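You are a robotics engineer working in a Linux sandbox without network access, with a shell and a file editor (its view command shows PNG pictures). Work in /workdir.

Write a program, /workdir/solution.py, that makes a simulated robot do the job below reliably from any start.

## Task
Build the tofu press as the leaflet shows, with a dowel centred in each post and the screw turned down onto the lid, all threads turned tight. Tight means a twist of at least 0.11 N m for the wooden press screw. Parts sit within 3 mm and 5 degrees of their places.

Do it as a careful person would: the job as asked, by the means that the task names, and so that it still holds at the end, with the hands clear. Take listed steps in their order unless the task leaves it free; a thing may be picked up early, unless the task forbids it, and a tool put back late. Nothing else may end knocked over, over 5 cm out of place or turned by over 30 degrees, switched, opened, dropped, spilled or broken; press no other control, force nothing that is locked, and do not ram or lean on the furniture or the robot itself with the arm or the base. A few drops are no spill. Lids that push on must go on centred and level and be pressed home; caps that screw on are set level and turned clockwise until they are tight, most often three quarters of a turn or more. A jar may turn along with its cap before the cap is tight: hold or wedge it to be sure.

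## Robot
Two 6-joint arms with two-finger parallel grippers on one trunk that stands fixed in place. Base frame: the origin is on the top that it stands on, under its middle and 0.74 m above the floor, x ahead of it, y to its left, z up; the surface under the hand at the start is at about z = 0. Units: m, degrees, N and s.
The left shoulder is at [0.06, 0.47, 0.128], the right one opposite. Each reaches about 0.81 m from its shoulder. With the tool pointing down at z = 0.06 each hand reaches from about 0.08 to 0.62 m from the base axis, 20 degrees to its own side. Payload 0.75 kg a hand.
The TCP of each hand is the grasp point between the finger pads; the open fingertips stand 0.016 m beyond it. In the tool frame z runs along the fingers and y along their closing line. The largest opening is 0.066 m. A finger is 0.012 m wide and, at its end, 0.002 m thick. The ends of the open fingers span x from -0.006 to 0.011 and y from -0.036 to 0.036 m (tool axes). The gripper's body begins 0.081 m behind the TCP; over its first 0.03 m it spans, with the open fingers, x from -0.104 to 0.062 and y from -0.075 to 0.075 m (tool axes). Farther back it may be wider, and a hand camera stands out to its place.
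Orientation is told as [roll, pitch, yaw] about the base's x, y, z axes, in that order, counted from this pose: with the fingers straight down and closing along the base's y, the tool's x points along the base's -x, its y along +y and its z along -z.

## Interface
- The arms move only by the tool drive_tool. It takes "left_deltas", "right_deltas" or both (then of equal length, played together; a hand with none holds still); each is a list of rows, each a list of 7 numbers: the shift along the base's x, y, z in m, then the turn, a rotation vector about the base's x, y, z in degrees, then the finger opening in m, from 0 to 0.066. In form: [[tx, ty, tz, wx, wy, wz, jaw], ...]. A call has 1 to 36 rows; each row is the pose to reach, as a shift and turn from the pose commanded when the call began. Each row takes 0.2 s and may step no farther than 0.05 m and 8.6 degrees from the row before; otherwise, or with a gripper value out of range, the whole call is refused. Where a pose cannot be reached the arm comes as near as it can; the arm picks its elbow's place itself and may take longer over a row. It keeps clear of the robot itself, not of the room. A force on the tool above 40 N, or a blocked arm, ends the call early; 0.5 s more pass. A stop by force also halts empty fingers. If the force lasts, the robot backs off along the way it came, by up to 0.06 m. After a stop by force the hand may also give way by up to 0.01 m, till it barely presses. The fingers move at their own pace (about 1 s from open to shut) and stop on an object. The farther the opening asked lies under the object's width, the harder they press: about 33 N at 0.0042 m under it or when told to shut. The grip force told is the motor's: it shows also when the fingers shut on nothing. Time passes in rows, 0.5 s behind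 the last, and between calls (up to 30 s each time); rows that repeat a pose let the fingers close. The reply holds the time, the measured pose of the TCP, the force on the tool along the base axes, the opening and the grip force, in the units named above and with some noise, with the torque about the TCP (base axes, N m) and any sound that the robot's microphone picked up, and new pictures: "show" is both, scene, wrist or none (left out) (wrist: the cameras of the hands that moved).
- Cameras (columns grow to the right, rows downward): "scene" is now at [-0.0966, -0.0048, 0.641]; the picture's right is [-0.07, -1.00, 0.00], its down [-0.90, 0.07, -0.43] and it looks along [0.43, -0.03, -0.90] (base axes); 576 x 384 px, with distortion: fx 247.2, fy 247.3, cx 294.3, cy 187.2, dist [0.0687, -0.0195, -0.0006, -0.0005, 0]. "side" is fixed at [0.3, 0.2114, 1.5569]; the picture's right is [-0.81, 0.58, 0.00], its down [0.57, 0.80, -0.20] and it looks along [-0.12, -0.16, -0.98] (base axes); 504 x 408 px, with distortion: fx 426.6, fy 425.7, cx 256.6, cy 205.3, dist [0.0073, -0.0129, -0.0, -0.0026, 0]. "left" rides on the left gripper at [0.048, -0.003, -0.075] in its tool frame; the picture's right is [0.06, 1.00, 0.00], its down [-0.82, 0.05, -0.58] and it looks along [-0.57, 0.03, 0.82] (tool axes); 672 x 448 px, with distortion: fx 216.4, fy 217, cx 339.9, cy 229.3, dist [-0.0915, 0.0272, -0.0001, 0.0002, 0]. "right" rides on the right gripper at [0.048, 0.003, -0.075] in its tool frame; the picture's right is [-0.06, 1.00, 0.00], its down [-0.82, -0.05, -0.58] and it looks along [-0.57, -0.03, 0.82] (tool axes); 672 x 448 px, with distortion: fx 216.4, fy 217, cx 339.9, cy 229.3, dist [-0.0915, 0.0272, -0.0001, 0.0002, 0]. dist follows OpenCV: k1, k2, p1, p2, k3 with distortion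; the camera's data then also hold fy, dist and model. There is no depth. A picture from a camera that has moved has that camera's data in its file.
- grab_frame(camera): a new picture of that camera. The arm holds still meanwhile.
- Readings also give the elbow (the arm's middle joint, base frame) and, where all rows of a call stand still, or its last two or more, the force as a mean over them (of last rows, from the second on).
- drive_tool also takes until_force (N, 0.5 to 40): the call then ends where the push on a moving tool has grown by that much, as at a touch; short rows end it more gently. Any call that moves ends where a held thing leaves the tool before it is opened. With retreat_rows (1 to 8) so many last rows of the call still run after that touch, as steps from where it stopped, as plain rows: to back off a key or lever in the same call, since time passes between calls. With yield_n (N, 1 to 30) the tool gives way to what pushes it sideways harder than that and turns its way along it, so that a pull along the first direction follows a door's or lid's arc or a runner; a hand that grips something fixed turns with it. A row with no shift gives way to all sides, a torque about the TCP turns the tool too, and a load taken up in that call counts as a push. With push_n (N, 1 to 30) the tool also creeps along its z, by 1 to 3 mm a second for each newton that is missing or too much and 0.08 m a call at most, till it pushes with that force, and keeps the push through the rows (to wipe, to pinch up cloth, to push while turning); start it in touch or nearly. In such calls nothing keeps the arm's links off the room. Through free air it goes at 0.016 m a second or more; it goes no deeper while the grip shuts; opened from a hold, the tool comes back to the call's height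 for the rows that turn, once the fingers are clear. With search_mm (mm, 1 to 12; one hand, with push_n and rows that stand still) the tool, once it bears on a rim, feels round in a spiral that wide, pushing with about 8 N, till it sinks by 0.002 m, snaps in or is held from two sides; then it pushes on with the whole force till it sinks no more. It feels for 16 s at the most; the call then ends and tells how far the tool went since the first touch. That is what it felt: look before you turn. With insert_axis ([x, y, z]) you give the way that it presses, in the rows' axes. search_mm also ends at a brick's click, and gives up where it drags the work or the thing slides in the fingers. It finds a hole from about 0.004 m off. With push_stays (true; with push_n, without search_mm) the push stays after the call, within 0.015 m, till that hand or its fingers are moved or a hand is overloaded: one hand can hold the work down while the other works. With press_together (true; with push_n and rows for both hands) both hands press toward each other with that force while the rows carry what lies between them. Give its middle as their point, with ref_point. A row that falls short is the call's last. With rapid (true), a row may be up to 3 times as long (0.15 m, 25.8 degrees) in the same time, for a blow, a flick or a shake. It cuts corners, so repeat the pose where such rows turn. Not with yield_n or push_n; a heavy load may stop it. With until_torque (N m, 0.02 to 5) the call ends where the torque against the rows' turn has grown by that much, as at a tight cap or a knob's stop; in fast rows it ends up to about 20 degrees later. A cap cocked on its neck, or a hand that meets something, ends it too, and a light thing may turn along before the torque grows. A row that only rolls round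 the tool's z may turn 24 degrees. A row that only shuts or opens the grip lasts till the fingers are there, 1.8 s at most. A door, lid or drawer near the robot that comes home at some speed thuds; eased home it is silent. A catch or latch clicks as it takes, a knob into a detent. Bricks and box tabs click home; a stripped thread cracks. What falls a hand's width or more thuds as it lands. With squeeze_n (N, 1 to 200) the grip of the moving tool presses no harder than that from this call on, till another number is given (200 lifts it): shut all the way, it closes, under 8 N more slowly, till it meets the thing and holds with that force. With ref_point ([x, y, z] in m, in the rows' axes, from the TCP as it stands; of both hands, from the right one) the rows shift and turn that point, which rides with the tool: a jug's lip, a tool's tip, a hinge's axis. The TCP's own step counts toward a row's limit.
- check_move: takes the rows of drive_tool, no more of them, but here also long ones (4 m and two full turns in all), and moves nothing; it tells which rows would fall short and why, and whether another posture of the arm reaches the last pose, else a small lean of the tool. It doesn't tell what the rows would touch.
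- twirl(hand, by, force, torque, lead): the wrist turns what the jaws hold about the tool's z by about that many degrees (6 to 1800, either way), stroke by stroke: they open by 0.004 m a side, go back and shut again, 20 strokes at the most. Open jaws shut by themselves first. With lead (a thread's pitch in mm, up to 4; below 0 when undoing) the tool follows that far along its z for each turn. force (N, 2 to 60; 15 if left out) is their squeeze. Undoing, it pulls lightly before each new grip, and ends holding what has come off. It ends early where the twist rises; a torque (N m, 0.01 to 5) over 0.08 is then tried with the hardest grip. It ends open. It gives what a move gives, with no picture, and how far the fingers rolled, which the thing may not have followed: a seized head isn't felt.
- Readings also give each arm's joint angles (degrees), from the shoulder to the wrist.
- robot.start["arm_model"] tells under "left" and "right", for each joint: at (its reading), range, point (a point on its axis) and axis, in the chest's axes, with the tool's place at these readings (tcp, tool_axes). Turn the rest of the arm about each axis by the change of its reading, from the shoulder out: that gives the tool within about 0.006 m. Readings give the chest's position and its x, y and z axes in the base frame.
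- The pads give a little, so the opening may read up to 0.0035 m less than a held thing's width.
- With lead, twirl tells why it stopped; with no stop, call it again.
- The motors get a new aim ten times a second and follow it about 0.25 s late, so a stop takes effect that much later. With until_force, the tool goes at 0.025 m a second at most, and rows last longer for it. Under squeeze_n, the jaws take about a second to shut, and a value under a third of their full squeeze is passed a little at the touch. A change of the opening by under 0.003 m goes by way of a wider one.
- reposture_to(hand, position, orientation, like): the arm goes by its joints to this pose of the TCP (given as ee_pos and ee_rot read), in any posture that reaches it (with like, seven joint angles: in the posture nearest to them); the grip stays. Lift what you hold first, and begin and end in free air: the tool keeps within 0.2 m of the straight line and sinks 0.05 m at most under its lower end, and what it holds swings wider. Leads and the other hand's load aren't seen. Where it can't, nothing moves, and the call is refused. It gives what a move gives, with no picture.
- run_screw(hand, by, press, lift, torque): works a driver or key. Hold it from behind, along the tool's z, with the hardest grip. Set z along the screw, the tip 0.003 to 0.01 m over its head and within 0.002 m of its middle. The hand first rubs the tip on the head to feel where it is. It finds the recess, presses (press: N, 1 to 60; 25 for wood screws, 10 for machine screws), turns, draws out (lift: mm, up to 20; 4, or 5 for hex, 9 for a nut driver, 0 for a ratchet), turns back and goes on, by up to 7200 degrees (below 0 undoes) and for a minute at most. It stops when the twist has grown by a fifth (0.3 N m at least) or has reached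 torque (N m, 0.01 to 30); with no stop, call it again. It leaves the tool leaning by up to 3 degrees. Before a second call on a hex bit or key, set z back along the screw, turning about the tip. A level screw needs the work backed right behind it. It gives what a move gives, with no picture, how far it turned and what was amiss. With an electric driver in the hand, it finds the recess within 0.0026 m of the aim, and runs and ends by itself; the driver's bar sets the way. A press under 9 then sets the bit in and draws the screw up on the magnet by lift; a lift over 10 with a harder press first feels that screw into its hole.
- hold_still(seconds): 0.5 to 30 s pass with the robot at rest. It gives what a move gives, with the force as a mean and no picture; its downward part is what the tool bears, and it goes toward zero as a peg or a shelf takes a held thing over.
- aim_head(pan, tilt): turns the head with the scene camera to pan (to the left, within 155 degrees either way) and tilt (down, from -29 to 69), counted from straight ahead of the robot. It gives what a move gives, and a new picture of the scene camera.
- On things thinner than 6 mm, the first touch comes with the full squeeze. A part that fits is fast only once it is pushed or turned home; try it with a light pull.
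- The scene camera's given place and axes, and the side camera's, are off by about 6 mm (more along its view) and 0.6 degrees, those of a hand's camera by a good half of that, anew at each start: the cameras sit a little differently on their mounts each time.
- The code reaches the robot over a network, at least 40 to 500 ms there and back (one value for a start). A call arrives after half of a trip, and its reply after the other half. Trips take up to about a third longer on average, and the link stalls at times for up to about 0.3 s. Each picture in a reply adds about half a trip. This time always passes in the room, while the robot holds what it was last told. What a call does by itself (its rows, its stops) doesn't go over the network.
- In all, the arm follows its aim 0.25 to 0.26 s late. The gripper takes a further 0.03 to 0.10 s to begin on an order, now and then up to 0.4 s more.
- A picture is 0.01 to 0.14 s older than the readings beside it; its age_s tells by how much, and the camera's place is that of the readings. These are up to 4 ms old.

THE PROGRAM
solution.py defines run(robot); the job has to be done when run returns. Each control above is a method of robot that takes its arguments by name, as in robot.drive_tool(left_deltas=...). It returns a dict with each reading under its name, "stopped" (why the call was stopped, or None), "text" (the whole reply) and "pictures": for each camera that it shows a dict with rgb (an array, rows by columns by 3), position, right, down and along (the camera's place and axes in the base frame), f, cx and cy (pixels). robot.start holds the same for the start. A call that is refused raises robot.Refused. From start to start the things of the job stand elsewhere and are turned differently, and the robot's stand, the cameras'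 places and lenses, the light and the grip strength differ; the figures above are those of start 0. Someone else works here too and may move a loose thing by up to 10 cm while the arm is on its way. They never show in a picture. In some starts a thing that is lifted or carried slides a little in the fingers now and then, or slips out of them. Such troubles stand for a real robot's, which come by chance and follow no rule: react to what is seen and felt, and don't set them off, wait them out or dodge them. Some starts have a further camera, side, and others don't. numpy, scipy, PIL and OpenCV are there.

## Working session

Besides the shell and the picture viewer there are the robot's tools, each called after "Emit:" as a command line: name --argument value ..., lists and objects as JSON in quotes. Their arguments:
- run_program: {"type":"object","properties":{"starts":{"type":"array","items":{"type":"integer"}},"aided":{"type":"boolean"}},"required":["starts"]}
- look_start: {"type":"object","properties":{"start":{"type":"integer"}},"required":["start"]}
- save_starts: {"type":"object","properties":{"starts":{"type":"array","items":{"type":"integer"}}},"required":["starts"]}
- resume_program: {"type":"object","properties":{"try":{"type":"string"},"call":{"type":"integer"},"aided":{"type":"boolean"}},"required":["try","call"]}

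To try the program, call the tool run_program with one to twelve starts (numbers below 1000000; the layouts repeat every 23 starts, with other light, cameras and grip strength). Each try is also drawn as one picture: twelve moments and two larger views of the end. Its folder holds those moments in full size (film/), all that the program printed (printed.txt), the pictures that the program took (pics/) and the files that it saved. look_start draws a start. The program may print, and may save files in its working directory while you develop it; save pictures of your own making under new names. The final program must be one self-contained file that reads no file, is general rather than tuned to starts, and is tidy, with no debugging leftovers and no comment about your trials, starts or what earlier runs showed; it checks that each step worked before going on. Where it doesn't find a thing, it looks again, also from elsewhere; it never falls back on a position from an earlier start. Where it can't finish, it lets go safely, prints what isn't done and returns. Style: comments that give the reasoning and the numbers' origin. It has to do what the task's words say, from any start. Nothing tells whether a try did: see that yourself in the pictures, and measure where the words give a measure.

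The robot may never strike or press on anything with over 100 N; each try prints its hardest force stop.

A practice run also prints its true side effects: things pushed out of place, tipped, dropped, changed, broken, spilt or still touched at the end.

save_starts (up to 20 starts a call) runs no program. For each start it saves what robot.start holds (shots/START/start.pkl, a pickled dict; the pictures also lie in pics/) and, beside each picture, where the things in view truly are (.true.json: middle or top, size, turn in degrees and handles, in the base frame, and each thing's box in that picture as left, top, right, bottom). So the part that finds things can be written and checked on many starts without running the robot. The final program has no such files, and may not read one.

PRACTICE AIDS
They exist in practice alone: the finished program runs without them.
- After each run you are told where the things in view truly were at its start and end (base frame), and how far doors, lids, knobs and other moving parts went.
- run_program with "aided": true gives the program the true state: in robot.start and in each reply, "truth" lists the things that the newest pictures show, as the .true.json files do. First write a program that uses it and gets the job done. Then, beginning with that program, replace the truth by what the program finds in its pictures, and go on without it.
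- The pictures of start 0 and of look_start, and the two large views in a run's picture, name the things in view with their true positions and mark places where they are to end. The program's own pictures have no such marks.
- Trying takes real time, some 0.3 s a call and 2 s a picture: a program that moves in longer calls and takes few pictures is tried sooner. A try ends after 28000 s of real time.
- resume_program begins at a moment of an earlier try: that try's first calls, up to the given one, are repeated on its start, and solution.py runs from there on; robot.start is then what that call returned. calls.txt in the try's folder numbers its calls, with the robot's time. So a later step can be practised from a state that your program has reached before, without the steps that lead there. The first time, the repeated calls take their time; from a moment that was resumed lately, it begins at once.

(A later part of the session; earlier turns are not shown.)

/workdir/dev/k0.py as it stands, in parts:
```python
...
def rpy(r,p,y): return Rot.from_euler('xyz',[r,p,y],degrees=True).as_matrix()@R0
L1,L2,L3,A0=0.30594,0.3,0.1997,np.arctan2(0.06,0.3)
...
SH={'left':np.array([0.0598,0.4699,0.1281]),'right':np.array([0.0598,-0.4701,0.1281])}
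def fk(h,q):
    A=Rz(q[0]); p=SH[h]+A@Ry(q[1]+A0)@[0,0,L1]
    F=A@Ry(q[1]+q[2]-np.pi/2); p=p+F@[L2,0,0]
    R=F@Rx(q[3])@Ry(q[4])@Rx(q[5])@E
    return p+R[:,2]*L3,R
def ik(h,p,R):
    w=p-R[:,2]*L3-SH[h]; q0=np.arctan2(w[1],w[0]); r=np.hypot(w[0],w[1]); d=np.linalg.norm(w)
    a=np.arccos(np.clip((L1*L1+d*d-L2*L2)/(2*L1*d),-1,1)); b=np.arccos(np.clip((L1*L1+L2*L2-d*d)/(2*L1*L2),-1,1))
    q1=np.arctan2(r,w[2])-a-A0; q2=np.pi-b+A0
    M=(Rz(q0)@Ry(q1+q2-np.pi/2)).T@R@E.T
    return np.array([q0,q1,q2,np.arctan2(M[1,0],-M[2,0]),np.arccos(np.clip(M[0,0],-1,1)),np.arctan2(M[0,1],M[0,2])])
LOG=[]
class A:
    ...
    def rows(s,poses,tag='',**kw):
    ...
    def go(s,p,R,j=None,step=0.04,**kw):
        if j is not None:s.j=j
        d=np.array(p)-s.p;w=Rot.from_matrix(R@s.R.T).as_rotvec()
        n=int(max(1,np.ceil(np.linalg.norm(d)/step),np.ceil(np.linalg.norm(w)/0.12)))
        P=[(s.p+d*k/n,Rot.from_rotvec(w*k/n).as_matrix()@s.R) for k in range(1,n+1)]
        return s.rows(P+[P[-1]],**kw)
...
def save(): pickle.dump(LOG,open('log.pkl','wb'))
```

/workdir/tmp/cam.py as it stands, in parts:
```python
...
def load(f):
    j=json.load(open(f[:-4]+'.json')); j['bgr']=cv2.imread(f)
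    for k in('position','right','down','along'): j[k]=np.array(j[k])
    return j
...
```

```bash
cd /workdir
python3 - <<'E'
import pickle,numpy as np
exec(open('dev/k0.py').read())
np.set_printoptions(precision=2,suppress=True,linewidth=200)
for s in (0,6,11):
    L=pickle.load(open(f'runs/005_start{s}/log.pkl','rb'))
    q0=L[1]['qc']
    if s==0:
      for l in L[1:31]:
        print(l['tag'],np.degrees(l['qc']-q0)[0].round(2),np.degrees(l['q']-q0),np.degrees(l['qc']-l['q']),np.array(l['o']['right_contact_force']),l['o']['time_s'])
    D=np.array([np.degrees(l['qc']-l['q']) for l in L[31:]]); M=np.degrees(np.diff([l['qc'] for l in L[30:]],axis=0))
    print('start',s)
    for j in range(6):
        pos=D[M[:,j]>3,j];neg=D[M[:,j]<-3,j]
        print(j,'pos %.2f+-%.2f neg %.2f+-%.2f'%(pos.mean(),pos.std(),neg.mean(),neg.std()))
    e=np.array([np.degrees(l['q'])-np.array(l['o']['right_joint angles'])[[0,1,3,4,5,6]] for l in L[31:]])
    print('ik-reading',e.mean(0),e.std(0))
E
```

```text
 0.0 [-0.54  0.88 -0.21  0.97  0.57 -0.27] [ 0.54 -0.88  0.21 -0.97 -0.57  0.27] [ 8.9 18.1  3.4] 5.0
stair 0.5 [-0.09  0.87 -0.2   1.4   0.94  0.11] [ 0.59 -0.37 -0.3  -0.9  -0.44  0.39] [-1.2 -4.6 -5.8] 6.0
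stair 1.0 [ 0.43  0.83 -0.47  1.82  1.22  0.58] [ 0.57  0.17 -0.53 -0.82 -0.22  0.42] [-4.9 -9.5 -5.9] 7.0
stair 1.5 [ 1.02  0.98 -1.14  2.04  1.81  1.2 ] [ 0.48  0.52 -0.36 -0.54 -0.31  0.3 ] [ -5.9 -14.5  -5.2] 8.0
stair 2.0 [ 1.47  1.6  -1.89  2.81  2.56  1.66] [ 0.53  0.4  -0.11 -0.81 -0.56  0.34] [ -6.6 -14.4  -6.2] 9.1
stair 2.5 [ 2.1   1.92 -2.12  3.48  2.88  2.28] [ 0.4   0.58 -0.38 -0.98 -0.38  0.22] [ -5.9 -14.1  -6.8] 10.3
stair 2.5 [ 2.1   2.08 -2.31  3.49  3.01  2.28] [ 0.4   0.42 -0.19 -0.99 -0.51  0.22] [ -6.1 -14.5  -6. ] 11.3
stair 2.5 [ 2.09  2.11 -2.38  3.49  3.05  2.28] [ 0.41  0.39 -0.12 -0.99 -0.55  0.22] [ -5.4 -13.6  -5.3] 12.3
stair 2.25 [ 1.98  2.13 -2.4   3.49  3.06  2.17] [ 0.27  0.12  0.15 -1.24 -0.81  0.08] [ -4.8 -11.   -3.5] 13.3
stair 2.0 [ 1.69  2.15 -2.1   3.03  2.28  1.89] [ 0.31 -0.15  0.1  -1.03 -0.28  0.11] [3.8 8.9 5. ] 14.3
stair 1.75 [ 1.33  2.12 -2.11  3.02  2.35  1.53] [ 0.42 -0.37  0.36 -1.27 -0.6   0.22] [-0.1 -1.1 -1.9] 15.3
stair 1.5 [ 1.08  2.05 -1.72  2.68  1.77  1.32] [ 0.42 -0.55  0.22 -1.18 -0.27  0.18] [ 4.9 12.3  4.4] 16.3
stair 1.25 [ 0.91  2.11 -1.65  2.39  1.86  1.12] [ 0.34 -0.86  0.4  -1.14 -0.61  0.13] [ 0.2  0.6 -3.7] 17.3
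stair 1.0 [ 0.69  2.09 -1.53  2.26  1.38  0.97] [ 0.31 -1.09  0.53 -1.26 -0.38  0.03] [ 7.5 16.6  4.3] 18.3
stair 0.75 [ 0.32  2.03 -1.47  1.94  1.41  0.58] [ 0.43 -1.28  0.72 -1.19 -0.66  0.17] [ 4.5 10.6  0.4] 19.3
stair 0.5 [ 0.03  1.85 -1.1   1.84  1.24  0.38] [ 0.47 -1.35  0.6  -1.34 -0.74  0.12] [ 8.  18.2  4.2] 20.3
stair 0.25 [ 0.02  1.41 -0.56  1.32  0.86  0.31] [ 0.23 -1.16  0.31 -1.07 -0.61 -0.06] [ 8.8 17.7  4.7] 21.3
stair 0.0 [-0.43  1.43 -0.6   1.3   0.9  -0.03] [ 0.43 -1.43  0.6  -1.3  -0.9   0.03] [ 4.   7.2 -1.4] 22.3
stair -0.5 [-0.83  0.51  0.37  0.43 -0.2  -0.81] [ 0.33 -1.01  0.13 -0.93 -0.3   0.31] [ 9.2 17.4  2.9] 23.3
stair -1.0 [-1.39  0.17  0.6   0.02 -0.37 -1.19] [ 0.39 -1.17  0.4  -1.02 -0.63  0.19] [ 9.1 17.5  4.9] 24.3
stair -1.0 [-1.37  0.14  0.7  -0.08 -0.44 -1.18] [ 0.37 -1.14  0.3  -0.92 -0.56  0.18] [ 9.7 17.4  4.1] 25.3
stair -1.0 [-1.38  0.12  0.71 -0.08 -0.43 -1.18] [ 0.38 -1.12  0.29 -0.92 -0.57  0.18] [ 9.1 16.4  4. ] 26.3
stair 0.0 [-0.44  0.01  0.35  0.83  0.19 -0.39] [ 0.44 -0.01 -0.35 -0.83 -0.19  0.39] [-4.2 -9.6 -5.5] 27.3
stair 0.25 [-0.29  0.06 -0.28  1.14  0.85 -0.21] [ 0.54  0.19  0.03 -0.89 -0.6   0.46] [ -7.1 -14.   -5.3] 28.3
stair 0.5 [-0.06  0.09 -0.37  1.34  0.91 -0.06] [ 0.56  0.41 -0.13 -0.84 -0.41  0.56] [-3.1 -8.8 -2.7] 29.4
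stair 0.75 [ 0.35  0.17 -0.42  1.45  0.96  0.36] [ 0.4   0.58 -0.33 -0.7  -0.21  0.39] [-3.4 -6.7 -0.9] 30.4
stair 1.0 [ 0.55  0.55 -0.66  1.69  1.3   0.59] [ 0.45  0.45 -0.34 -0.69 -0.3   0.41] [ -6.4 -15.   -5.7] 31.4
stair 1.25 [ 0.74  0.73 -1.01  1.99  1.44  0.71] [ 0.51  0.52 -0.24 -0.74 -0.19  0.54] [ -7.2 -13.9  -5.8] 32.4
stair 1.5 [ 1.06  1.19 -1.55  2.04  2.01  1.05] [ 0.44  0.31  0.05 -0.54 -0.51  0.45] [ -6.  -13.4  -5.5] 33.4
hold 1.5 [ 1.09  1.36 -1.76  2.23  1.93  1.1 ] [ 0.41  0.14  0.26 -0.73 -0.43  0.4 ] [-3.8 -6.6 -1.2] 45.2
start 0
0 pos -0.89+-1.80 neg -0.04+-0.96
1 pos 2.93+-3.94 neg 1.03+-2.37
2 pos -1.20+-2.60 neg -3.62+-6.16
3 pos -0.44+-1.84 neg -1.07+-1.83
4 pos 2.36+-3.97 neg 0.54+-2.23
5 pos -0.97+-2.05 neg -0.56+-1.23
ik-reading [-0.01 -0.07  0.1  -0.02 -0.07  0.03] [0.04 0.04 0.06 0.05 0.04 0.04]
start 6
0 pos -0.74+-1.71 neg 0.02+-0.82
1 pos 2.84+-3.72 neg 0.96+-2.12
2 pos -0.90+-2.42 neg -3.57+-5.98
3 pos -0.38+-1.58 neg -1.08+-1.76
4 pos 2.11+-3.72 neg 0.22+-2.09
5 pos -0.88+-1.89 neg -0.45+-1.10
ik-reading [-0.03 -0.08  0.11 -0.   -0.08  0.03] [0.03 0.05 0.07 0.05 0.05 0.05]
start 11
0 pos -1.00+-1.78 neg -0.13+-0.96
1 pos 3.00+-3.78 neg 1.05+-2.21
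2 pos -1.27+-2.50 neg -3.89+-5.83
3 pos -0.33+-1.76 neg -1.08+-1.87
4 pos 2.46+-3.67 neg 0.65+-2.31
5 pos -0.98+-1.96 neg -0.71+-1.24
ik-reading [-0.01 -0.07  0.12 -0.01 -0.09  0.02] [0.04 0.05 0.06 0.04 0.05 0.04]
```

```bash
cd /workdir; cut -c1-200 runs/005_start0/printed.txt | head -20; python3 - <<'E'
import pickle,numpy as np
exec(open('dev/k0.py').read())
np.set_printoptions(precision=2,suppress=True,linewidth=200)
def jac(h,q):
    p,R=fk(h,q);J=np.zeros((6,6))
    for j in range(6):
        d=np.zeros(6);d[j]=1e-6;p2,R2=fk(h,q+d);J[:3,j]=(p2-p)/1e-6;J[3:,j]=Rot.from_matrix(R2@R.T).as_rotvec()/1e-6
    return J
L=pickle.load(open(f'runs/005_start0/log.pkl','rb'))
for k in list(range(1,16,2))+list(range(31,50)):
    l=L[k];o=l['o'];tau=jac('right',l['q']).T@np.r_[o['right_contact_force'],o['right_wrist_torque']]
    pc,Rc=fk('right',l['qc'])
    print(k,pc,(pc-o['right_ee_pos'])*1000,np.degrees(Rot.from_matrix(Rc@rpy(*o['right_ee_rot']).T).as_rotvec()),'tau',tau,'dq',np.degrees(l['q']-L[k-1]['q']).round(0), [a for a in o if a not in L[1]['o']])
E
```

```text
real 85.49390745162964 1797875894.5744247
1 [ 0.27 -0.05  0.2 ] [-0.8  0.7  6.1] [ 0.67 -1.43  0.21] tau [ 0.03 -0.01 -4.49  0.15 -3.76  0.06] dq [ 85.  30. -20.   1.  -9.  26.] []
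3 [ 0.26 -0.04  0.2 ] [-0.5   3.14  1.25] [ 0.15 -0.99  0.09] tau [ 0.21  1.78  3.45 -0.1   1.85 -0.04] dq [ 1. -0. -0.  0.  0.  0.] []
5 [ 0.25 -0.04  0.19] [-0.25  3.1  -2.95] [-0.12 -0.85  0.12] tau [ 0.08  1.57  4.42 -0.2   2.86  0.  ] dq [ 0.  1. -1.  1.  1.  0.] []
7 [ 0.24 -0.04  0.19] [ 1.26  2.52 -2.79] [-0.17 -1.02  0.1 ] tau [-0.07  1.49  4.31 -0.18  2.81  0.04] dq [ 0.  0. -0.  0.  0.  0.] ['left_mean force', 'right_mean force']
9 [ 0.25 -0.04  0.19] [ 2.86  1.36 -2.07] [-0.03 -1.35  0.08] tau [0.02 0.78 3.12 0.01 2.3  0.01] dq [-0.  0. -0. -0.  0. -0.] []
11 [ 0.25 -0.04  0.19] [1.02 0.01 0.97] [ 0.  -1.4  0.1] tau [-0.17  0.6   0.51  0.03 -0.04 -0.02] dq [-0. -0. -0. -0.  0. -0.] []
13 [ 0.26 -0.04  0.2 ] [ 0.95 -0.62  4.82] [ 0.47 -1.49  0.14] tau [ 0.    1.53  0.71  0.06 -0.41  0.02] dq [-0.  0.  0. -0.  0. -0.] []
15 [ 0.26 -0.05  0.2 ] [-0.16 -1.62  6.68] [ 0.57 -1.61  0.18] tau [ 0.19  0.24 -2.54  0.21 -2.59  0.03] dq [-0. -0.  0. -0.  0. -0.] []
31 [ 0.28 -0.19  0.19] [ 1.39 -1.13  0.06] [ 0.61 -1.99  0.08] tau [ 1.12  0.51 -3.43 -0.02 -2.43  0.02] dq [ -0. -21.  33. -23.  -7. -23.] []
32 [ 0.27 -0.11  0.22] [-0.37 -0.78  2.52] [ 0.39 -0.36  0.06] tau [-1.18  0.09 -3.95  0.1  -2.78 -0.03] dq [-15.   3. -10.  42.  -5.  68.] []
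33 [ 0.32 -0.22  0.23] [-2.42 -2.63  0.48] [-0.36 -1.58  0.41] tau [ 0.26  0.33 -2.99 -0.12 -2.61 -0.03] dq [ -0.   4.  -8. -33.  24. -52.] []
34 [ 0.21 -0.16  0.19] [ 0.14 -0.27  0.1 ] [ 0.16 -1.41 -0.11] tau [ 0.82 -0.08 -3.63  0.03 -2.16 -0.06] dq [ 22.  -7.  16.  -0. -14.  15.] []
35 [ 0.27 -0.17  0.25] [-1.02  1.79 -3.57] [-0.39 -0.77  0.65] tau [ 0.79  0.58  3.44 -0.39  1.94  0.03] dq [-26.   5. -17.  31.  13. -21.] []
36 [ 0.29 -0.17  0.2 ] [-0.81 -0.37  0.41] [-0.15 -1.08 -0.06] tau [-0.24 -0.21 -3.96  0.33 -2.5  -0.03] dq [  3.  -6.  16.  -9. -23.  27.] []
37 [ 0.25 -0.09  0.25] [ 3.87  0.92 -2.06] [-0.49 -0.32 -0.4 ] tau [ 0.36  0.99  3.97  0.36  2.59 -0.04] dq [ 18.  14. -30. -12.  22.  16.] []
38 [ 0.27 -0.18  0.21] [-0.74 -0.93  0.7 ] [ 0.15 -1.4   0.29] tau [-0.7  -0.18 -3.81  0.24 -2.34  0.  ] dq [-21. -22.  37.  21. -27. -51.] []
39 [ 0.17 -0.1   0.24] [ 0.    1.42 -4.37] [-0.48  0.72 -0.02] tau [-0.06  0.68  3.19 -0.42  1.9   0.02] dq [ 25.  20. -32. -10.  33.  81.] []
40 [ 0.22 -0.21  0.22] [ 0.12  0.64 -3.18] [0.25 0.05 0.03] tau [-0.13 -0.04 -3.13 -0.06 -1.78  0.04] dq [ -9. -36.  46. -11. -40. -10.] []
41 [ 0.23 -0.2   0.2 ] [ 2.41  3.06 -3.85] [-0.45 -1.1   0.01] tau [0.36 0.22 2.36 0.24 1.18 0.06] dq [ -6.   8.  -4.   8.   5. -62.] []
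42 [ 0.19 -0.08  0.21] [ 1.9   2.54 -3.19] [-0.12 -1.37 -0.23] tau [-0.32  0.65  3.61  0.53  2.19  0.02] dq [ 24.  24. -31. -20.  18.   1.] []
43 [ 0.24 -0.08  0.22] [ 0.78  2.23 -3.81] [ 0.08 -1.29  0.07] tau [-0.25  0.8   3.71 -0.08  2.38  0.05] dq [-12.   5. -10.  11.   5. -17.] []
44 [ 0.34 -0.16  0.24] [-0.11  0.01  6.16] [ 0.66 -2.14  0.08] tau [-0.2   1.78  1.27 -0.22 -0.24  0.04] dq [-19.  -2.   2.   4.  -1.   0.] []
45 [ 0.23 -0.11  0.23] [-2.27 -1.78  0.57] [ 0.24 -1.4  -0.1 ] tau [-0.98 -0.   -3.86  0.18 -2.59 -0.02] dq [  6. -14.  21.  21. -20.   6.] []
46 [ 0.33 -0.08  0.19] [  8.67   1.14 -11.2 ] [-4.82 -0.56  3.35] tau [ 0.72  1.43  3.6   0.13  3.18 -0.06] dq [ -1.  43. -60. -14.  47.  -8.] ['right hand out of reach, approached as far as the arm can']
47 [ 0.18 -0.07  0.24] [12.95  5.62 -2.6 ] [-1.83  3.91  2.49] tau [-0.23  0.45 -3.44  0.06 -2.6  -0.  ] dq [ 20. -43.  56.  -4. -46.  78.] []
48 [ 0.31 -0.08  0.21] [14.98  7.66 -7.13] [-5.01 -1.34  1.43] tau [0.53 1.32 4.08 0.04 2.48 0.03] dq [-17.  14. -14.   3.   8. -81.] []
49 [ 0.16 -0.11  0.23] [12.7   8.22 -9.64] [-0.83  5.45 -0.49] tau [-0.27  0.28  3.23 -0.16  1.84  0.02] dq [ 22.  -2.  -1.  -8.  25. 101.] []
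```

```bash
cd /workdir; cat > dev/x3.py <<'E'
def run(robot):
    L=A(robot,'left');R=A(robot,'right')
    R.R=rpy(0,0,0)
    R.go([0.25,-0.08,0.12],rpy(0,0,60))
    p=R.p.copy()
    for ax in range(3):
        e=np.eye(3)[ax]
        for v in list(np.arange(1,9))+list(np.arange(7,-9,-1))+[0]:
            R.rows([(p+e*v*0.001,R.R)]*2,tag='ax%d'%ax)
    for k in range(8):
        R.go(p+np.random.default_rng(k).uniform(-0.03,0.03,3),R.R)
        R.go(p,R.R,tag='back')
        q=ik('right',p,R.R)
        seq=[1,-0.8,0.6,-0.45,0.3,-0.15,0] 
        R.rows([fk('right',q+np.radians([0.3,1.2,-0.6,0.4,0.4,0.3])*v) for v in seq for _ in range(1+k%2)],tag='dither')
    save()
E
cat dev/k0.py dev/x3.py > solution.py
```

```text
(no output)
```

Emit:
run_program --starts '[0]'

```text
start 0: the program ran to its end; ended at 136 s after 100 calls; force stops 0; side effects: none; picture: runs/006_start0/film.png
truly, at the start (base frame, m): tofu press base middle [0.371, -0.027, 0.02], turned 7.0 degrees; long mould side middle [0.417, 0.371, 0.04], turned -114.0 degrees; short mould side middle [0.307, 0.43, 0.038], turned -114.0 degrees; press post middle [0.26, -0.521, 0.082], turned 94.0 degrees; beam dowel middle [0.36, -0.212, 0.024], turned -92.0 degrees; long mould side middle [0.363, 0.395, 0.04], turned -114.0 degrees; short mould side middle [0.252, 0.454, 0.038], turned -114.0 degrees; press post middle [0.126, -0.216, 0.082], turned 21.0 degrees; beam dowel middle [0.357, -0.282, 0.024], turned -92.0 degrees; mould lid middle [0.289, 0.226, 0.048], turned -116.0 degrees; press beam middle [0.271, -0.309, 0.033], turned -92.0 degrees; wooden press screw middle [0.439, -0.29, 0.049], turned 90.0 degrees; blue draining board middle [0.371, -0.314, 0.018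], turned -92.0 degrees; blue draining board middle [0.308, 0.358, 0.011], turned -114.0 degrees; tofu press leaflet middle [0.631, 0.112, 0.133], turned -90.0 degrees
truly, at the end (base frame, m): tofu press base middle [0.371, -0.027, 0.02], turned 7.0 degrees; long mould side middle [0.417, 0.371, 0.04], turned -114.0 degrees; short mould side middle [0.307, 0.43, 0.038], turned -114.0 degrees; press post middle [0.26, -0.521, 0.082], turned 94.0 degrees; beam dowel middle [0.36, -0.212, 0.024], turned -92.0 degrees; long mould side middle [0.363, 0.395, 0.04], turned -114.0 degrees; short mould side middle [0.252, 0.454, 0.038], turned -114.0 degrees; press post middle [0.126, -0.216, 0.082], turned 21.0 degrees; beam dowel middle [0.357, -0.282, 0.024], turned -92.0 degrees; mould lid middle [0.289, 0.226, 0.048], turned -116.0 degrees; press beam middle [0.271, -0.309, 0.033], turned -92.0 degrees; wooden press screw middle [0.439, -0.29, 0.049], turned 90.0 degrees; blue draining board middle [0.371, -0.314, 0.018], turned -92.0 degrees; blue draining board middle [0.308, 0.358, 0.011], turned -114.0 degrees; tofu press leaflet middle [0.631, 0.112, 0.133], turned -90.0 degrees
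```

```bash
cd /workdir; python3 - <<'E'
import pickle,numpy as np,glob
exec(open('dev/k0.py').read())
np.set_printoptions(precision=2,suppress=True,linewidth=200,floatmode='fixed',sign=' ')
L=pickle.load(open(sorted(glob.glob('runs/*_start0/log.pkl'))[-1],'rb'))
p0=fk('right',L[0]['qc'])[0]
for k,l in enumerate(L):
    o=l['o'];pc,Rc=fk('right',l['qc'])
    if l['tag']: print(l['tag'],'%4.0f'%((pc-p0).sum()*1000),(np.array(o['right_ee_pos'])-p0)*1000,np.degrees(l['qc']-l['q']))
E
```

```text
ax0    1 [-1.20 -2.40 -4.90] [ 0.02 -0.76  0.16 -0.33 -1.08  0.01]
ax0    2 [-0.90 -2.60 -4.70] [-0.05 -0.66  0.05 -0.33 -1.07 -0.07]
ax0    3 [ 0.30 -3.30 -4.40] [ 0.01 -0.48 -0.16 -0.31 -0.94 -0.01]
ax0    4 [ 1.20 -3.60 -4.00] [ 0.02 -0.40 -0.20 -0.31 -0.98  0.09]
ax0    5 [ 2.10 -3.20 -2.90] [-0.02 -0.27 -0.17 -0.29 -0.94  0.05]
ax0    6 [ 2.80 -3.40 -2.80] [-0.05 -0.21 -0.25 -0.29 -0.93  0.02]
ax0    7 [ 3.80 -4.00 -2.50] [-0.01 -0.09 -0.36 -0.29 -0.93  0.06]
ax0    8 [ 4.90 -3.50 -1.60] [-0.03 -0.01 -0.31 -0.27 -0.87  0.03]
ax0    7 [ 5.00 -3.40 -1.40] [ 0.09 -0.11 -0.12 -0.27 -0.96  0.15]
ax0    6 [ 5.10 -3.30 -1.20] [ 0.21 -0.21  0.07 -0.27 -1.05  0.28]
ax0    5 [ 5.10 -3.20 -1.10] [ 0.32 -0.30  0.23 -0.27 -1.12  0.39]
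ax0    4 [ 4.40 -2.80 -0.80] [ 0.38 -0.31  0.30 -0.37 -1.07  0.47]
ax0    3 [ 3.70 -2.50 -0.70] [ 0.40 -0.38  0.43 -0.37 -1.13  0.58]
ax0    2 [ 2.10 -1.80 -0.90] [ 0.29 -0.46  0.50 -0.38 -1.12  0.48]
ax0    1 [ 0.80 -1.80 -0.70] [ 0.21 -0.55  0.68 -0.29 -1.42  0.48]
ax0    0 [-0.10 -1.90 -1.10] [ 0.23 -0.63  0.72 -0.30 -1.47  0.40]
ax0   -1 [-0.90 -1.40 -1.30] [ 0.23 -0.74  0.84 -0.30 -1.49  0.40]
ax0   -2 [-1.80 -1.90 -1.70] [ 0.27 -0.75  0.77 -0.31 -1.51  0.45]
ax0   -3 [-2.70 -2.50 -2.80] [ 0.33 -0.84  0.69 -0.33 -1.53  0.51]
ax0   -4 [-3.90 -2.20 -2.80] [ 0.29 -0.87  0.74 -0.33 -1.55  0.47]
ax0   -5 [-4.50 -2.00 -2.70] [ 0.32 -0.93  0.85 -0.33 -1.59  0.51]
ax0   -6 [-5.30 -1.60 -2.70] [ 0.33 -1.01  0.97 -0.34 -1.63  0.51]
ax0   -7 [-6.10 -1.40 -2.80] [ 0.30 -1.07  1.03 -0.24 -1.65  0.45]
ax0   -8 [-7.70 -0.70 -2.60] [ 0.19 -1.13  1.16 -0.25 -1.72  0.35]
ax0    0 [-2.70 -3.30 -2.40] [ 0.02 -0.44  0.17 -0.33 -1.41 -0.00]
ax1    1 [-2.60 -3.20 -2.10] [ 0.08 -0.29 -0.00 -0.33 -1.39  0.06]
ax1    2 [-1.70 -1.60  0.30] [ 0.14 -0.08  0.17 -0.30 -1.37  0.11]
ax1    3 [-0.90  0.10  2.80] [ 0.18  0.06  0.46 -0.28 -1.50  0.15]
ax1    4 [-0.70  0.40  2.60] [ 0.25  0.15  0.29 -0.28 -1.42  0.21]
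ax1    5 [-0.70  0.50  2.70] [ 0.30  0.30  0.07 -0.28 -1.36  0.36]
ax1    6 [-1.00  1.80  2.90] [ 0.24  0.29  0.13 -0.28 -1.40  0.41]
ax1    7 [-0.70  3.30  2.60] [ 0.25  0.23  0.16 -0.27 -1.27  0.41]
ax1    8 [ 0.20  4.50  2.80] [ 0.34  0.13  0.35 -0.27 -1.36  0.50]
ax1    7 [ 0.10  4.40  2.90] [ 0.28 -0.08  0.68 -0.28 -1.59  0.44]
ax1    6 [ 0.10  4.40  2.90] [ 0.23 -0.24  0.94 -0.28 -1.67  0.39]
ax1    5 [-0.60  3.40  1.10] [ 0.15 -0.40  0.82 -0.29 -1.60  0.32]
ax1    4 [-1.20  2.40 -0.40] [ 0.04 -0.56  0.76 -0.21 -1.59  0.19]
ax1    3 [-1.30  2.30 -0.50] [-0.02 -0.71  0.96 -0.21 -1.64  0.13]
ax1    2 [-1.90  0.90 -2.70] [-0.06 -0.90  0.80 -0.23 -1.60  0.09]
ax1    1 [-1.30 -0.10 -2.90] [ 0.01 -0.96  0.85 -0.23 -1.58  0.06]
ax1    0 [-1.80 -0.70 -3.90] [-0.07 -1.16  0.96 -0.24 -1.69 -0.01]
ax1   -1 [-1.40 -2.00 -4.20] [ 0.00 -1.22  0.99 -0.24 -1.75  0.06]
ax1   -2 [-1.40 -2.10 -4.10] [-0.05 -1.37  1.22 -0.24 -1.84  0.01]
ax1   -3 [-1.70 -3.70 -4.10] [-0.05 -1.24  1.03 -0.24 -1.78  0.01]
ax1   -4 [-1.40 -5.00 -4.70] [-0.00 -1.25  0.92 -0.24 -1.66  0.06]
ax1   -5 [-1.90 -6.00 -4.30] [-0.06 -1.19  0.90 -0.24 -1.70 -0.00]
ax1   -6 [-1.70 -6.20 -4.30] [-0.09 -1.34  1.12 -0.23 -1.77  0.07]
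ax1   -7 [-1.30 -7.30 -4.80] [-0.03 -1.38  1.08 -0.23 -1.69  0.12]
ax1   -8 [-1.40 -8.90 -3.70] [-0.01 -1.15  0.95 -0.22 -1.69  0.14]
ax1    0 [-0.40 -4.40  2.10] [ 0.33  0.17  0.16 -0.27 -1.41  0.60]
ax2    1 [-0.60 -4.40  2.20] [ 0.31  0.14  0.02 -0.28 -1.25  0.48]
ax2    2 [-0.80 -4.10  3.80] [ 0.27  0.13  0.15 -0.28 -1.37  0.43]
ax2    3 [-0.80 -4.00  3.90] [ 0.26  0.07  0.06 -0.28 -1.22  0.53]
ax2    4 [-0.90 -4.30  4.30] [ 0.27 -0.03  0.09 -0.29 -1.35  0.54]
ax2    5 [-0.40 -3.40  5.80] [ 0.28 -0.13  0.35 -0.28 -1.40  0.54]
ax2    6 [-0.20 -3.30  7.00] [ 0.29 -0.16  0.42 -0.28 -1.45  0.56]
ax2    7 [-0.40 -3.40  7.20] [ 0.23 -0.17  0.28 -0.18 -1.30  0.37]
ax2    8 [-0.80 -3.90  7.40] [ 0.22 -0.22  0.19 -0.19 -1.37  0.36]
ax2    7 [-1.20 -3.50  7.60] [ 0.15 -0.20  0.40 -0.20 -1.59  0.29]
ax2    6 [-1.10 -3.40  7.70] [ 0.16 -0.17  0.58 -0.20 -1.80  0.30]
ax2    5 [-0.80 -2.30  7.60] [ 0.16 -0.14  0.71 -0.28 -1.66  0.33]
ax2    4 [-0.40 -1.50  7.50] [ 0.16 -0.06  0.78 -0.26 -1.50  0.31]
ax2    3 [-0.50 -1.60  7.40] [ 0.15 -0.06  0.95 -0.26 -1.78  0.41]
ax2    2 [-0.50 -1.60  6.50] [ 0.15  0.01  0.87 -0.26 -1.66  0.41]
ax2    1 [-0.50 -1.50  6.30] [ 0.14  0.03  0.99 -0.26 -1.81  0.40]
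ax2    0 [-0.30 -1.10  6.10] [ 0.14  0.12  1.02 -0.24 -1.73  0.39]
ax2   -1 [-0.10 -0.90  5.60] [ 0.15  0.16  1.05 -0.24 -1.71  0.40]
ax2   -2 [-0.10 -0.70  5.30] [ 0.14  0.17  1.19 -0.24 -1.84  0.39]
ax2   -3 [-0.10 -0.90  3.10] [ 0.15  0.08  1.08 -0.25 -1.75  0.41]
ax2   -4 [-0.80 -1.80  1.40] [ 0.12  0.20  0.77 -0.25 -1.65  0.28]
ax2   -5 [-0.70 -1.60  0.90] [ 0.12  0.25  0.80 -0.25 -1.63  0.28]
ax2   -6 [-0.30 -1.30  0.00] [ 0.15  0.24  0.83 -0.24 -1.55  0.31]
ax2   -7 [-0.20 -1.10 -0.40] [ 0.15  0.23  0.96 -0.24 -1.68  0.31]
ax2   -8 [-0.30 -1.30 -1.90] [ 0.15  0.25  0.84 -0.24 -1.57  0.31]
ax2    0 [-1.40 -3.90 -1.10] [ 0.15 -0.19  0.06 -0.20 -1.26  0.30]
back    0 [-2.00 -4.10 -1.30] [ 0.09 -0.12 -0.09 -0.20 -1.18  0.34]
dither    0 [-1.60 -3.20 -1.10] [ 0.08 -0.29  0.21 -0.20 -1.31  0.33]
back    0 [-0.20 -1.50 -4.50] [ 0.15 -0.93  0.50 -0.20 -1.06  0.31]
dither    0 [-1.40 -2.70  0.40] [ 0.11 -0.12  0.25 -0.28 -1.22  0.48]
back    0 [-2.90 -4.50  3.20] [ 0.04  0.44 -0.04 -0.28 -1.49  0.31]
dither    0 [-0.10 -1.80 -0.80] [ 0.12 -0.38  0.40 -0.07 -1.02  0.34]
back    0 [-2.10 -4.40  1.10] [ 0.03  0.38 -0.35 -0.06 -0.92  0.05]
dither    0 [-1.40 -2.60 -0.90] [ 0.07 -0.27  0.22 -0.19 -1.14  0.21]
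back    0 [ 1.00 -1.50 -4.70] [ 0.30 -1.23  0.91 -0.21 -1.47  0.75]
dither    0 [-0.40 -1.80 -2.70] [ 0.15 -0.84  0.71 -0.20 -1.46  0.50]
back    0 [ 0.40 -2.20 -4.70] [ 0.27 -1.13  0.76 -0.22 -1.51  0.73]
dither    0 [-1.50 -2.70 -0.60] [ 0.11 -0.36  0.40 -0.30 -1.43  0.19]
back    0 [-1.60 -4.20 -1.90] [ 0.18 -0.10 -0.24 -0.29 -0.95  0.46]
dither    0 [-0.90 -3.10 -0.10] [ 0.16 -0.25  0.35 -0.19 -1.39  0.50]
back    0 [-0.20 -1.30 -4.20] [ 0.15 -1.08  0.78 -0.21 -1.39  0.40]
dither    0 [-1.20 -2.60  0.00] [ 0.13 -0.17  0.25 -0.27 -1.17  0.70]
```

```bash
cd /workdir
cat > dev/x4.py <<'E'
def ok(h,p,R):
    w=p-R[:,2]*L3-SH[h]
    if np.linalg.norm(w)>0.585: return False
    q=np.degrees(ik(h,p,R))
    return q[1]>-15 and q[1]<66 and 25<q[4]<122 and abs(q[5])<165 and abs(q[3])<100
def jgo(a,p,R,**kw):
    q0=ik(a.h,a.p,a.R);q1=ik(a.h,np.array(p),R)
    n=int(max(2,np.ceil(np.abs(q1-q0).max()/0.065)))
    P=[fk(a.h,q0+(q1-q0)*k/n) for k in range(1,n+1)]+[(np.array(p),R)]
    while len(P)>34: a.rows(P[:30]);P=P[30:]
    return a.rows(P,**kw)
def run(robot):
    L=A(robot,'left');R=A(robot,'right')
    L.R=rpy(0,0,0);R.R=rpy(0,0,0)
    T={}
    for t in robot.start['truth']: T.setdefault(t['name'],[]).append(t)
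    LOG.append(dict(tag='truth',T=T))
    b=np.array(T['tofu press base'][0]['centre'])+[0,0,0.02]
    jgo(L,[0.38,0.4,0.3],rpy(0,0,0))
    rng=np.random.default_rng(1)
    for a in (R,L):
        n=0
        while n<22:
            p=np.array([rng.uniform(0.15,0.45),b[1]+rng.uniform(-0.25,0.25),rng.uniform(0.2,0.28)])
            Rm=rpy(rng.uniform(-35,35),rng.uniform(-35,35),rng.uniform(-180,180))
            c=p+Rm@[0.048,0,-0.075]; v=Rm.T@(b-c)
            if not ok(a.h,p,Rm): continue
            if not 0.05<-v[0]/v[2]<0.5 or abs(v[1]/v[2])>0.6: continue
            jgo(a,p,Rm,show='wrist',tag='pic'); n+=1
            if n%4==0:
                for k in range(2):
                    a.go(a.p+rng.uniform(-0.008,0.008,3),a.R,show='wrist',tag='pic2')
        jgo(a,[0.38,0.4 if a is L else -0.4,0.3],rpy(0,0,0))
    for l in LOG:
        if 'o' in l: l['o'].pop('truth',None)
    save()
E
cat dev/k0.py dev/x4.py > solution.py
```

```text
(no output)
```

Emit:
run_program --starts '[10,16,19]' --aided true

```text
start 10: the program ran to its end; ended at 350 s after 83 calls; force stops 0; side effects: none; picture: runs/007_start10/film.png
truly, at the start (base frame, m): tofu press base middle [0.29, 0.034, 0.02], turned 12.0 degrees; long mould side middle [0.394, 0.48, 0.04], turned -88.0 degrees; short mould side middle [0.269, 0.486, 0.038], turned -88.0 degrees; press post middle [0.426, -0.348, 0.092], turned -36.0 degrees; beam dowel middle [0.29, -0.179, 0.024], turned -90.0 degrees; long mould side middle [0.334, 0.478, 0.04], turned -88.0 degrees; short mould side middle [0.209, 0.485, 0.038], turned -88.0 degrees; press post middle [0.414, -0.254, 0.092], turned -126.0 degrees; beam dowel middle [0.29, -0.249, 0.024], turned -90.0 degrees; mould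 lid middle [0.29, 0.236, 0.044], turned -83.0 degrees; press beam middle [0.205, -0.28, 0.033], turned -90.0 degrees; wooden press screw middle [0.441, -0.462, 0.039], turned -174.0 degrees; blue draining board middle [0.301, 0.422, 0.011], turned -88.0 degrees; tofu press leaflet middle [0.567, -0.01, 0.133], turned -94.0 degrees; blue draining board middle [0.305, -0.28, 0.018], turned -90.0 degrees
truly, at the end (base frame, m): tofu press base middle [0.29, 0.034, 0.02], turned 12.0 degrees; long mould side middle [0.394, 0.48, 0.04], turned -88.0 degrees; short mould side middle [0.269, 0.486, 0.038], turned -88.0 degrees; press post middle [0.426, -0.348, 0.092], turned -36.0 degrees; beam dowel middle [0.29, -0.179, 0.024], turned -90.0 degrees; long mould side middle [0.334, 0.478, 0.04], turned -88.0 degrees; short mould side middle [0.209, 0.485, 0.038], turned -88.0 degrees; press post middle [0.414, -0.254, 0.092], turned -126.0 degrees; beam dowel middle [0.29, -0.249, 0.024], turned -90.0 degrees; mould lid middle [0.29, 0.236, 0.044], turned -83.0 degrees; press beam middle [0.205, -0.28, 0.033], turned -90.0 degrees; wooden press screw middle [0.441, -0.462, 0.039], turned -174.0 degrees; blue draining board middle [0.301, 0.422, 0.011], turned -88.0 degrees; blue draining board middle [0.305, -0.28, 0.018], turned -90.0 degrees

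start 16: the program ran to its end; ended at 345 s after 85 calls; force stops 0; side effects: none; picture: runs/007_start16/film.png
truly, at the start (base frame, m): tofu press base middle [0.288, 0.029, 0.02], turned -64.0 degrees; long mould side middle [0.417, 0.469, 0.04], turned -87.0 degrees; short mould side middle [0.292, 0.471, 0.038], turned -87.0 degrees; press post middle [0.543, -0.372, 0.082], turned -66.0 degrees; beam dowel middle [0.34, -0.229, 0.024], turned -90.0 degrees; long mould side middle [0.357, 0.465, 0.04], turned -87.0 degrees; short mould side middle [0.232, 0.468, 0.038], turned -87.0 degrees; press post middle [0.367, -0.436, 0.092], turned -130.0 degrees; beam dowel middle [0.34, -0.299, 0.024], turned -90.0 degrees; mould lid middle [0.268, 0.333, 0.048], turned 176.0 degrees; press beam middle [0.195, -0.338, 0.021], turned -82.0 degrees; wooden press screw middle [0.385, -0.516, 0.039], turned -138.0 degrees; blue draining board middle [0.325, 0.408, 0.011], turned -87.0 degrees; tofu press leaflet middle [0.618, 0.032, 0.133], turned -89.0 degrees; blue draining board middle [0.355, -0.33, 0.018], turned -90.0 degrees
truly, at the end (base frame, m): tofu press base middle [0.288, 0.029, 0.02], turned -64.0 degrees; long mould side middle [0.417, 0.469, 0.04], turned -87.0 degrees; short mould side middle [0.292, 0.471, 0.038], turned -87.0 degrees; press post middle [0.543, -0.372, 0.082], turned -66.0 degrees; beam dowel middle [0.34, -0.229, 0.024], turned -90.0 degrees; long mould side middle [0.357, 0.465, 0.04], turned -87.0 degrees; short mould side middle [0.232, 0.468, 0.038], turned -87.0 degrees; press post middle [0.367, -0.436, 0.092], turned -130.0 degrees; beam dowel middle [0.34, -0.299, 0.024], turned -90.0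 degrees; mould lid middle [0.268, 0.333, 0.048], turned 176.0 degrees; press beam middle [0.195, -0.338, 0.021], turned -82.0 degrees; wooden press screw middle [0.385, -0.516, 0.039], turned -138.0 degrees; blue draining board middle [0.325, 0.408, 0.011], turned -87.0 degrees; blue draining board middle [0.355, -0.33, 0.018], turned -90.0 degrees

start 19: the program ran to its end; ended at 335 s after 81 calls; force stops 0; side effects: none; picture: runs/007_start19/film.png
truly, at the start (base frame, m): tofu press base middle [0.325, 0.039, 0.02], turned 6.0 degrees; long mould side middle [0.379, 0.495, 0.04], turned -90.0 degrees; short mould side middle [0.254, 0.506, 0.038], turned -90.0 degrees; press post middle [0.235, -0.398, 0.092], turned 174.0 degrees; beam dowel middle [0.302, -0.188, 0.024], turned -93.0 degrees; long mould side middle [0.319, 0.495, 0.04], turned -90.0 degrees; short mould side middle [0.194, 0.506, 0.038], turned -90.0 degrees; press post middle [0.326, -0.426, 0.092], turned 157.0 degrees; beam dowel middle [0.299, -0.258, 0.024], turned -93.0 degrees; mould lid middle [0.084, 0.244, 0.038], turned -91.0 degrees; press beam middle [0.121, -0.214, 0.015], turned -101.0 degrees; wooden press screw middle [0.469, -0.306, 0.039], turned -173.0 degrees; blue draining board middle [0.284, 0.44, 0.011], turned -90.0 degrees; tofu press leaflet middle [0.58, 0.057, 0.133], turned -90.0 degrees; blue draining board middle [0.312, -0.289, 0.018], turned -93.0 degrees
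truly, at the end (base frame, m): tofu press base middle [0.325, 0.039, 0.02], turned 6.0 degrees; long mould side middle [0.379, 0.495, 0.04], turned -90.0 degrees; short mould side middle [0.254, 0.506, 0.038], turned -90.0 degrees; press post middle [0.235, -0.398, 0.092], turned 174.0 degrees; beam dowel middle [0.302, -0.188, 0.024], turned -93.0 degrees; long mould side middle [0.319, 0.495, 0.04], turned -90.0 degrees; short mould side middle [0.194, 0.506, 0.038], turned -90.0 degrees; press post middle [0.326, -0.426, 0.092], turned 157.0 degrees; beam dowel middle [0.299, -0.258, 0.024], turned -93.0 degrees; mould lid middle [0.084, 0.244, 0.038], turned -91.0 degrees; press beam middle [0.121, -0.214, 0.015], turned -101.0 degrees; wooden press screw middle [0.469, -0.306, 0.039], turned -173.0 degrees; blue draining board middle [0.284, 0.44, 0.011], turned -90.0 degrees; blue draining board middle [0.312, -0.289, 0.018], turned -93.0 degrees; tofu press leaflet middle [0.58, 0.057, 0.133], turned -90.0 degrees
```

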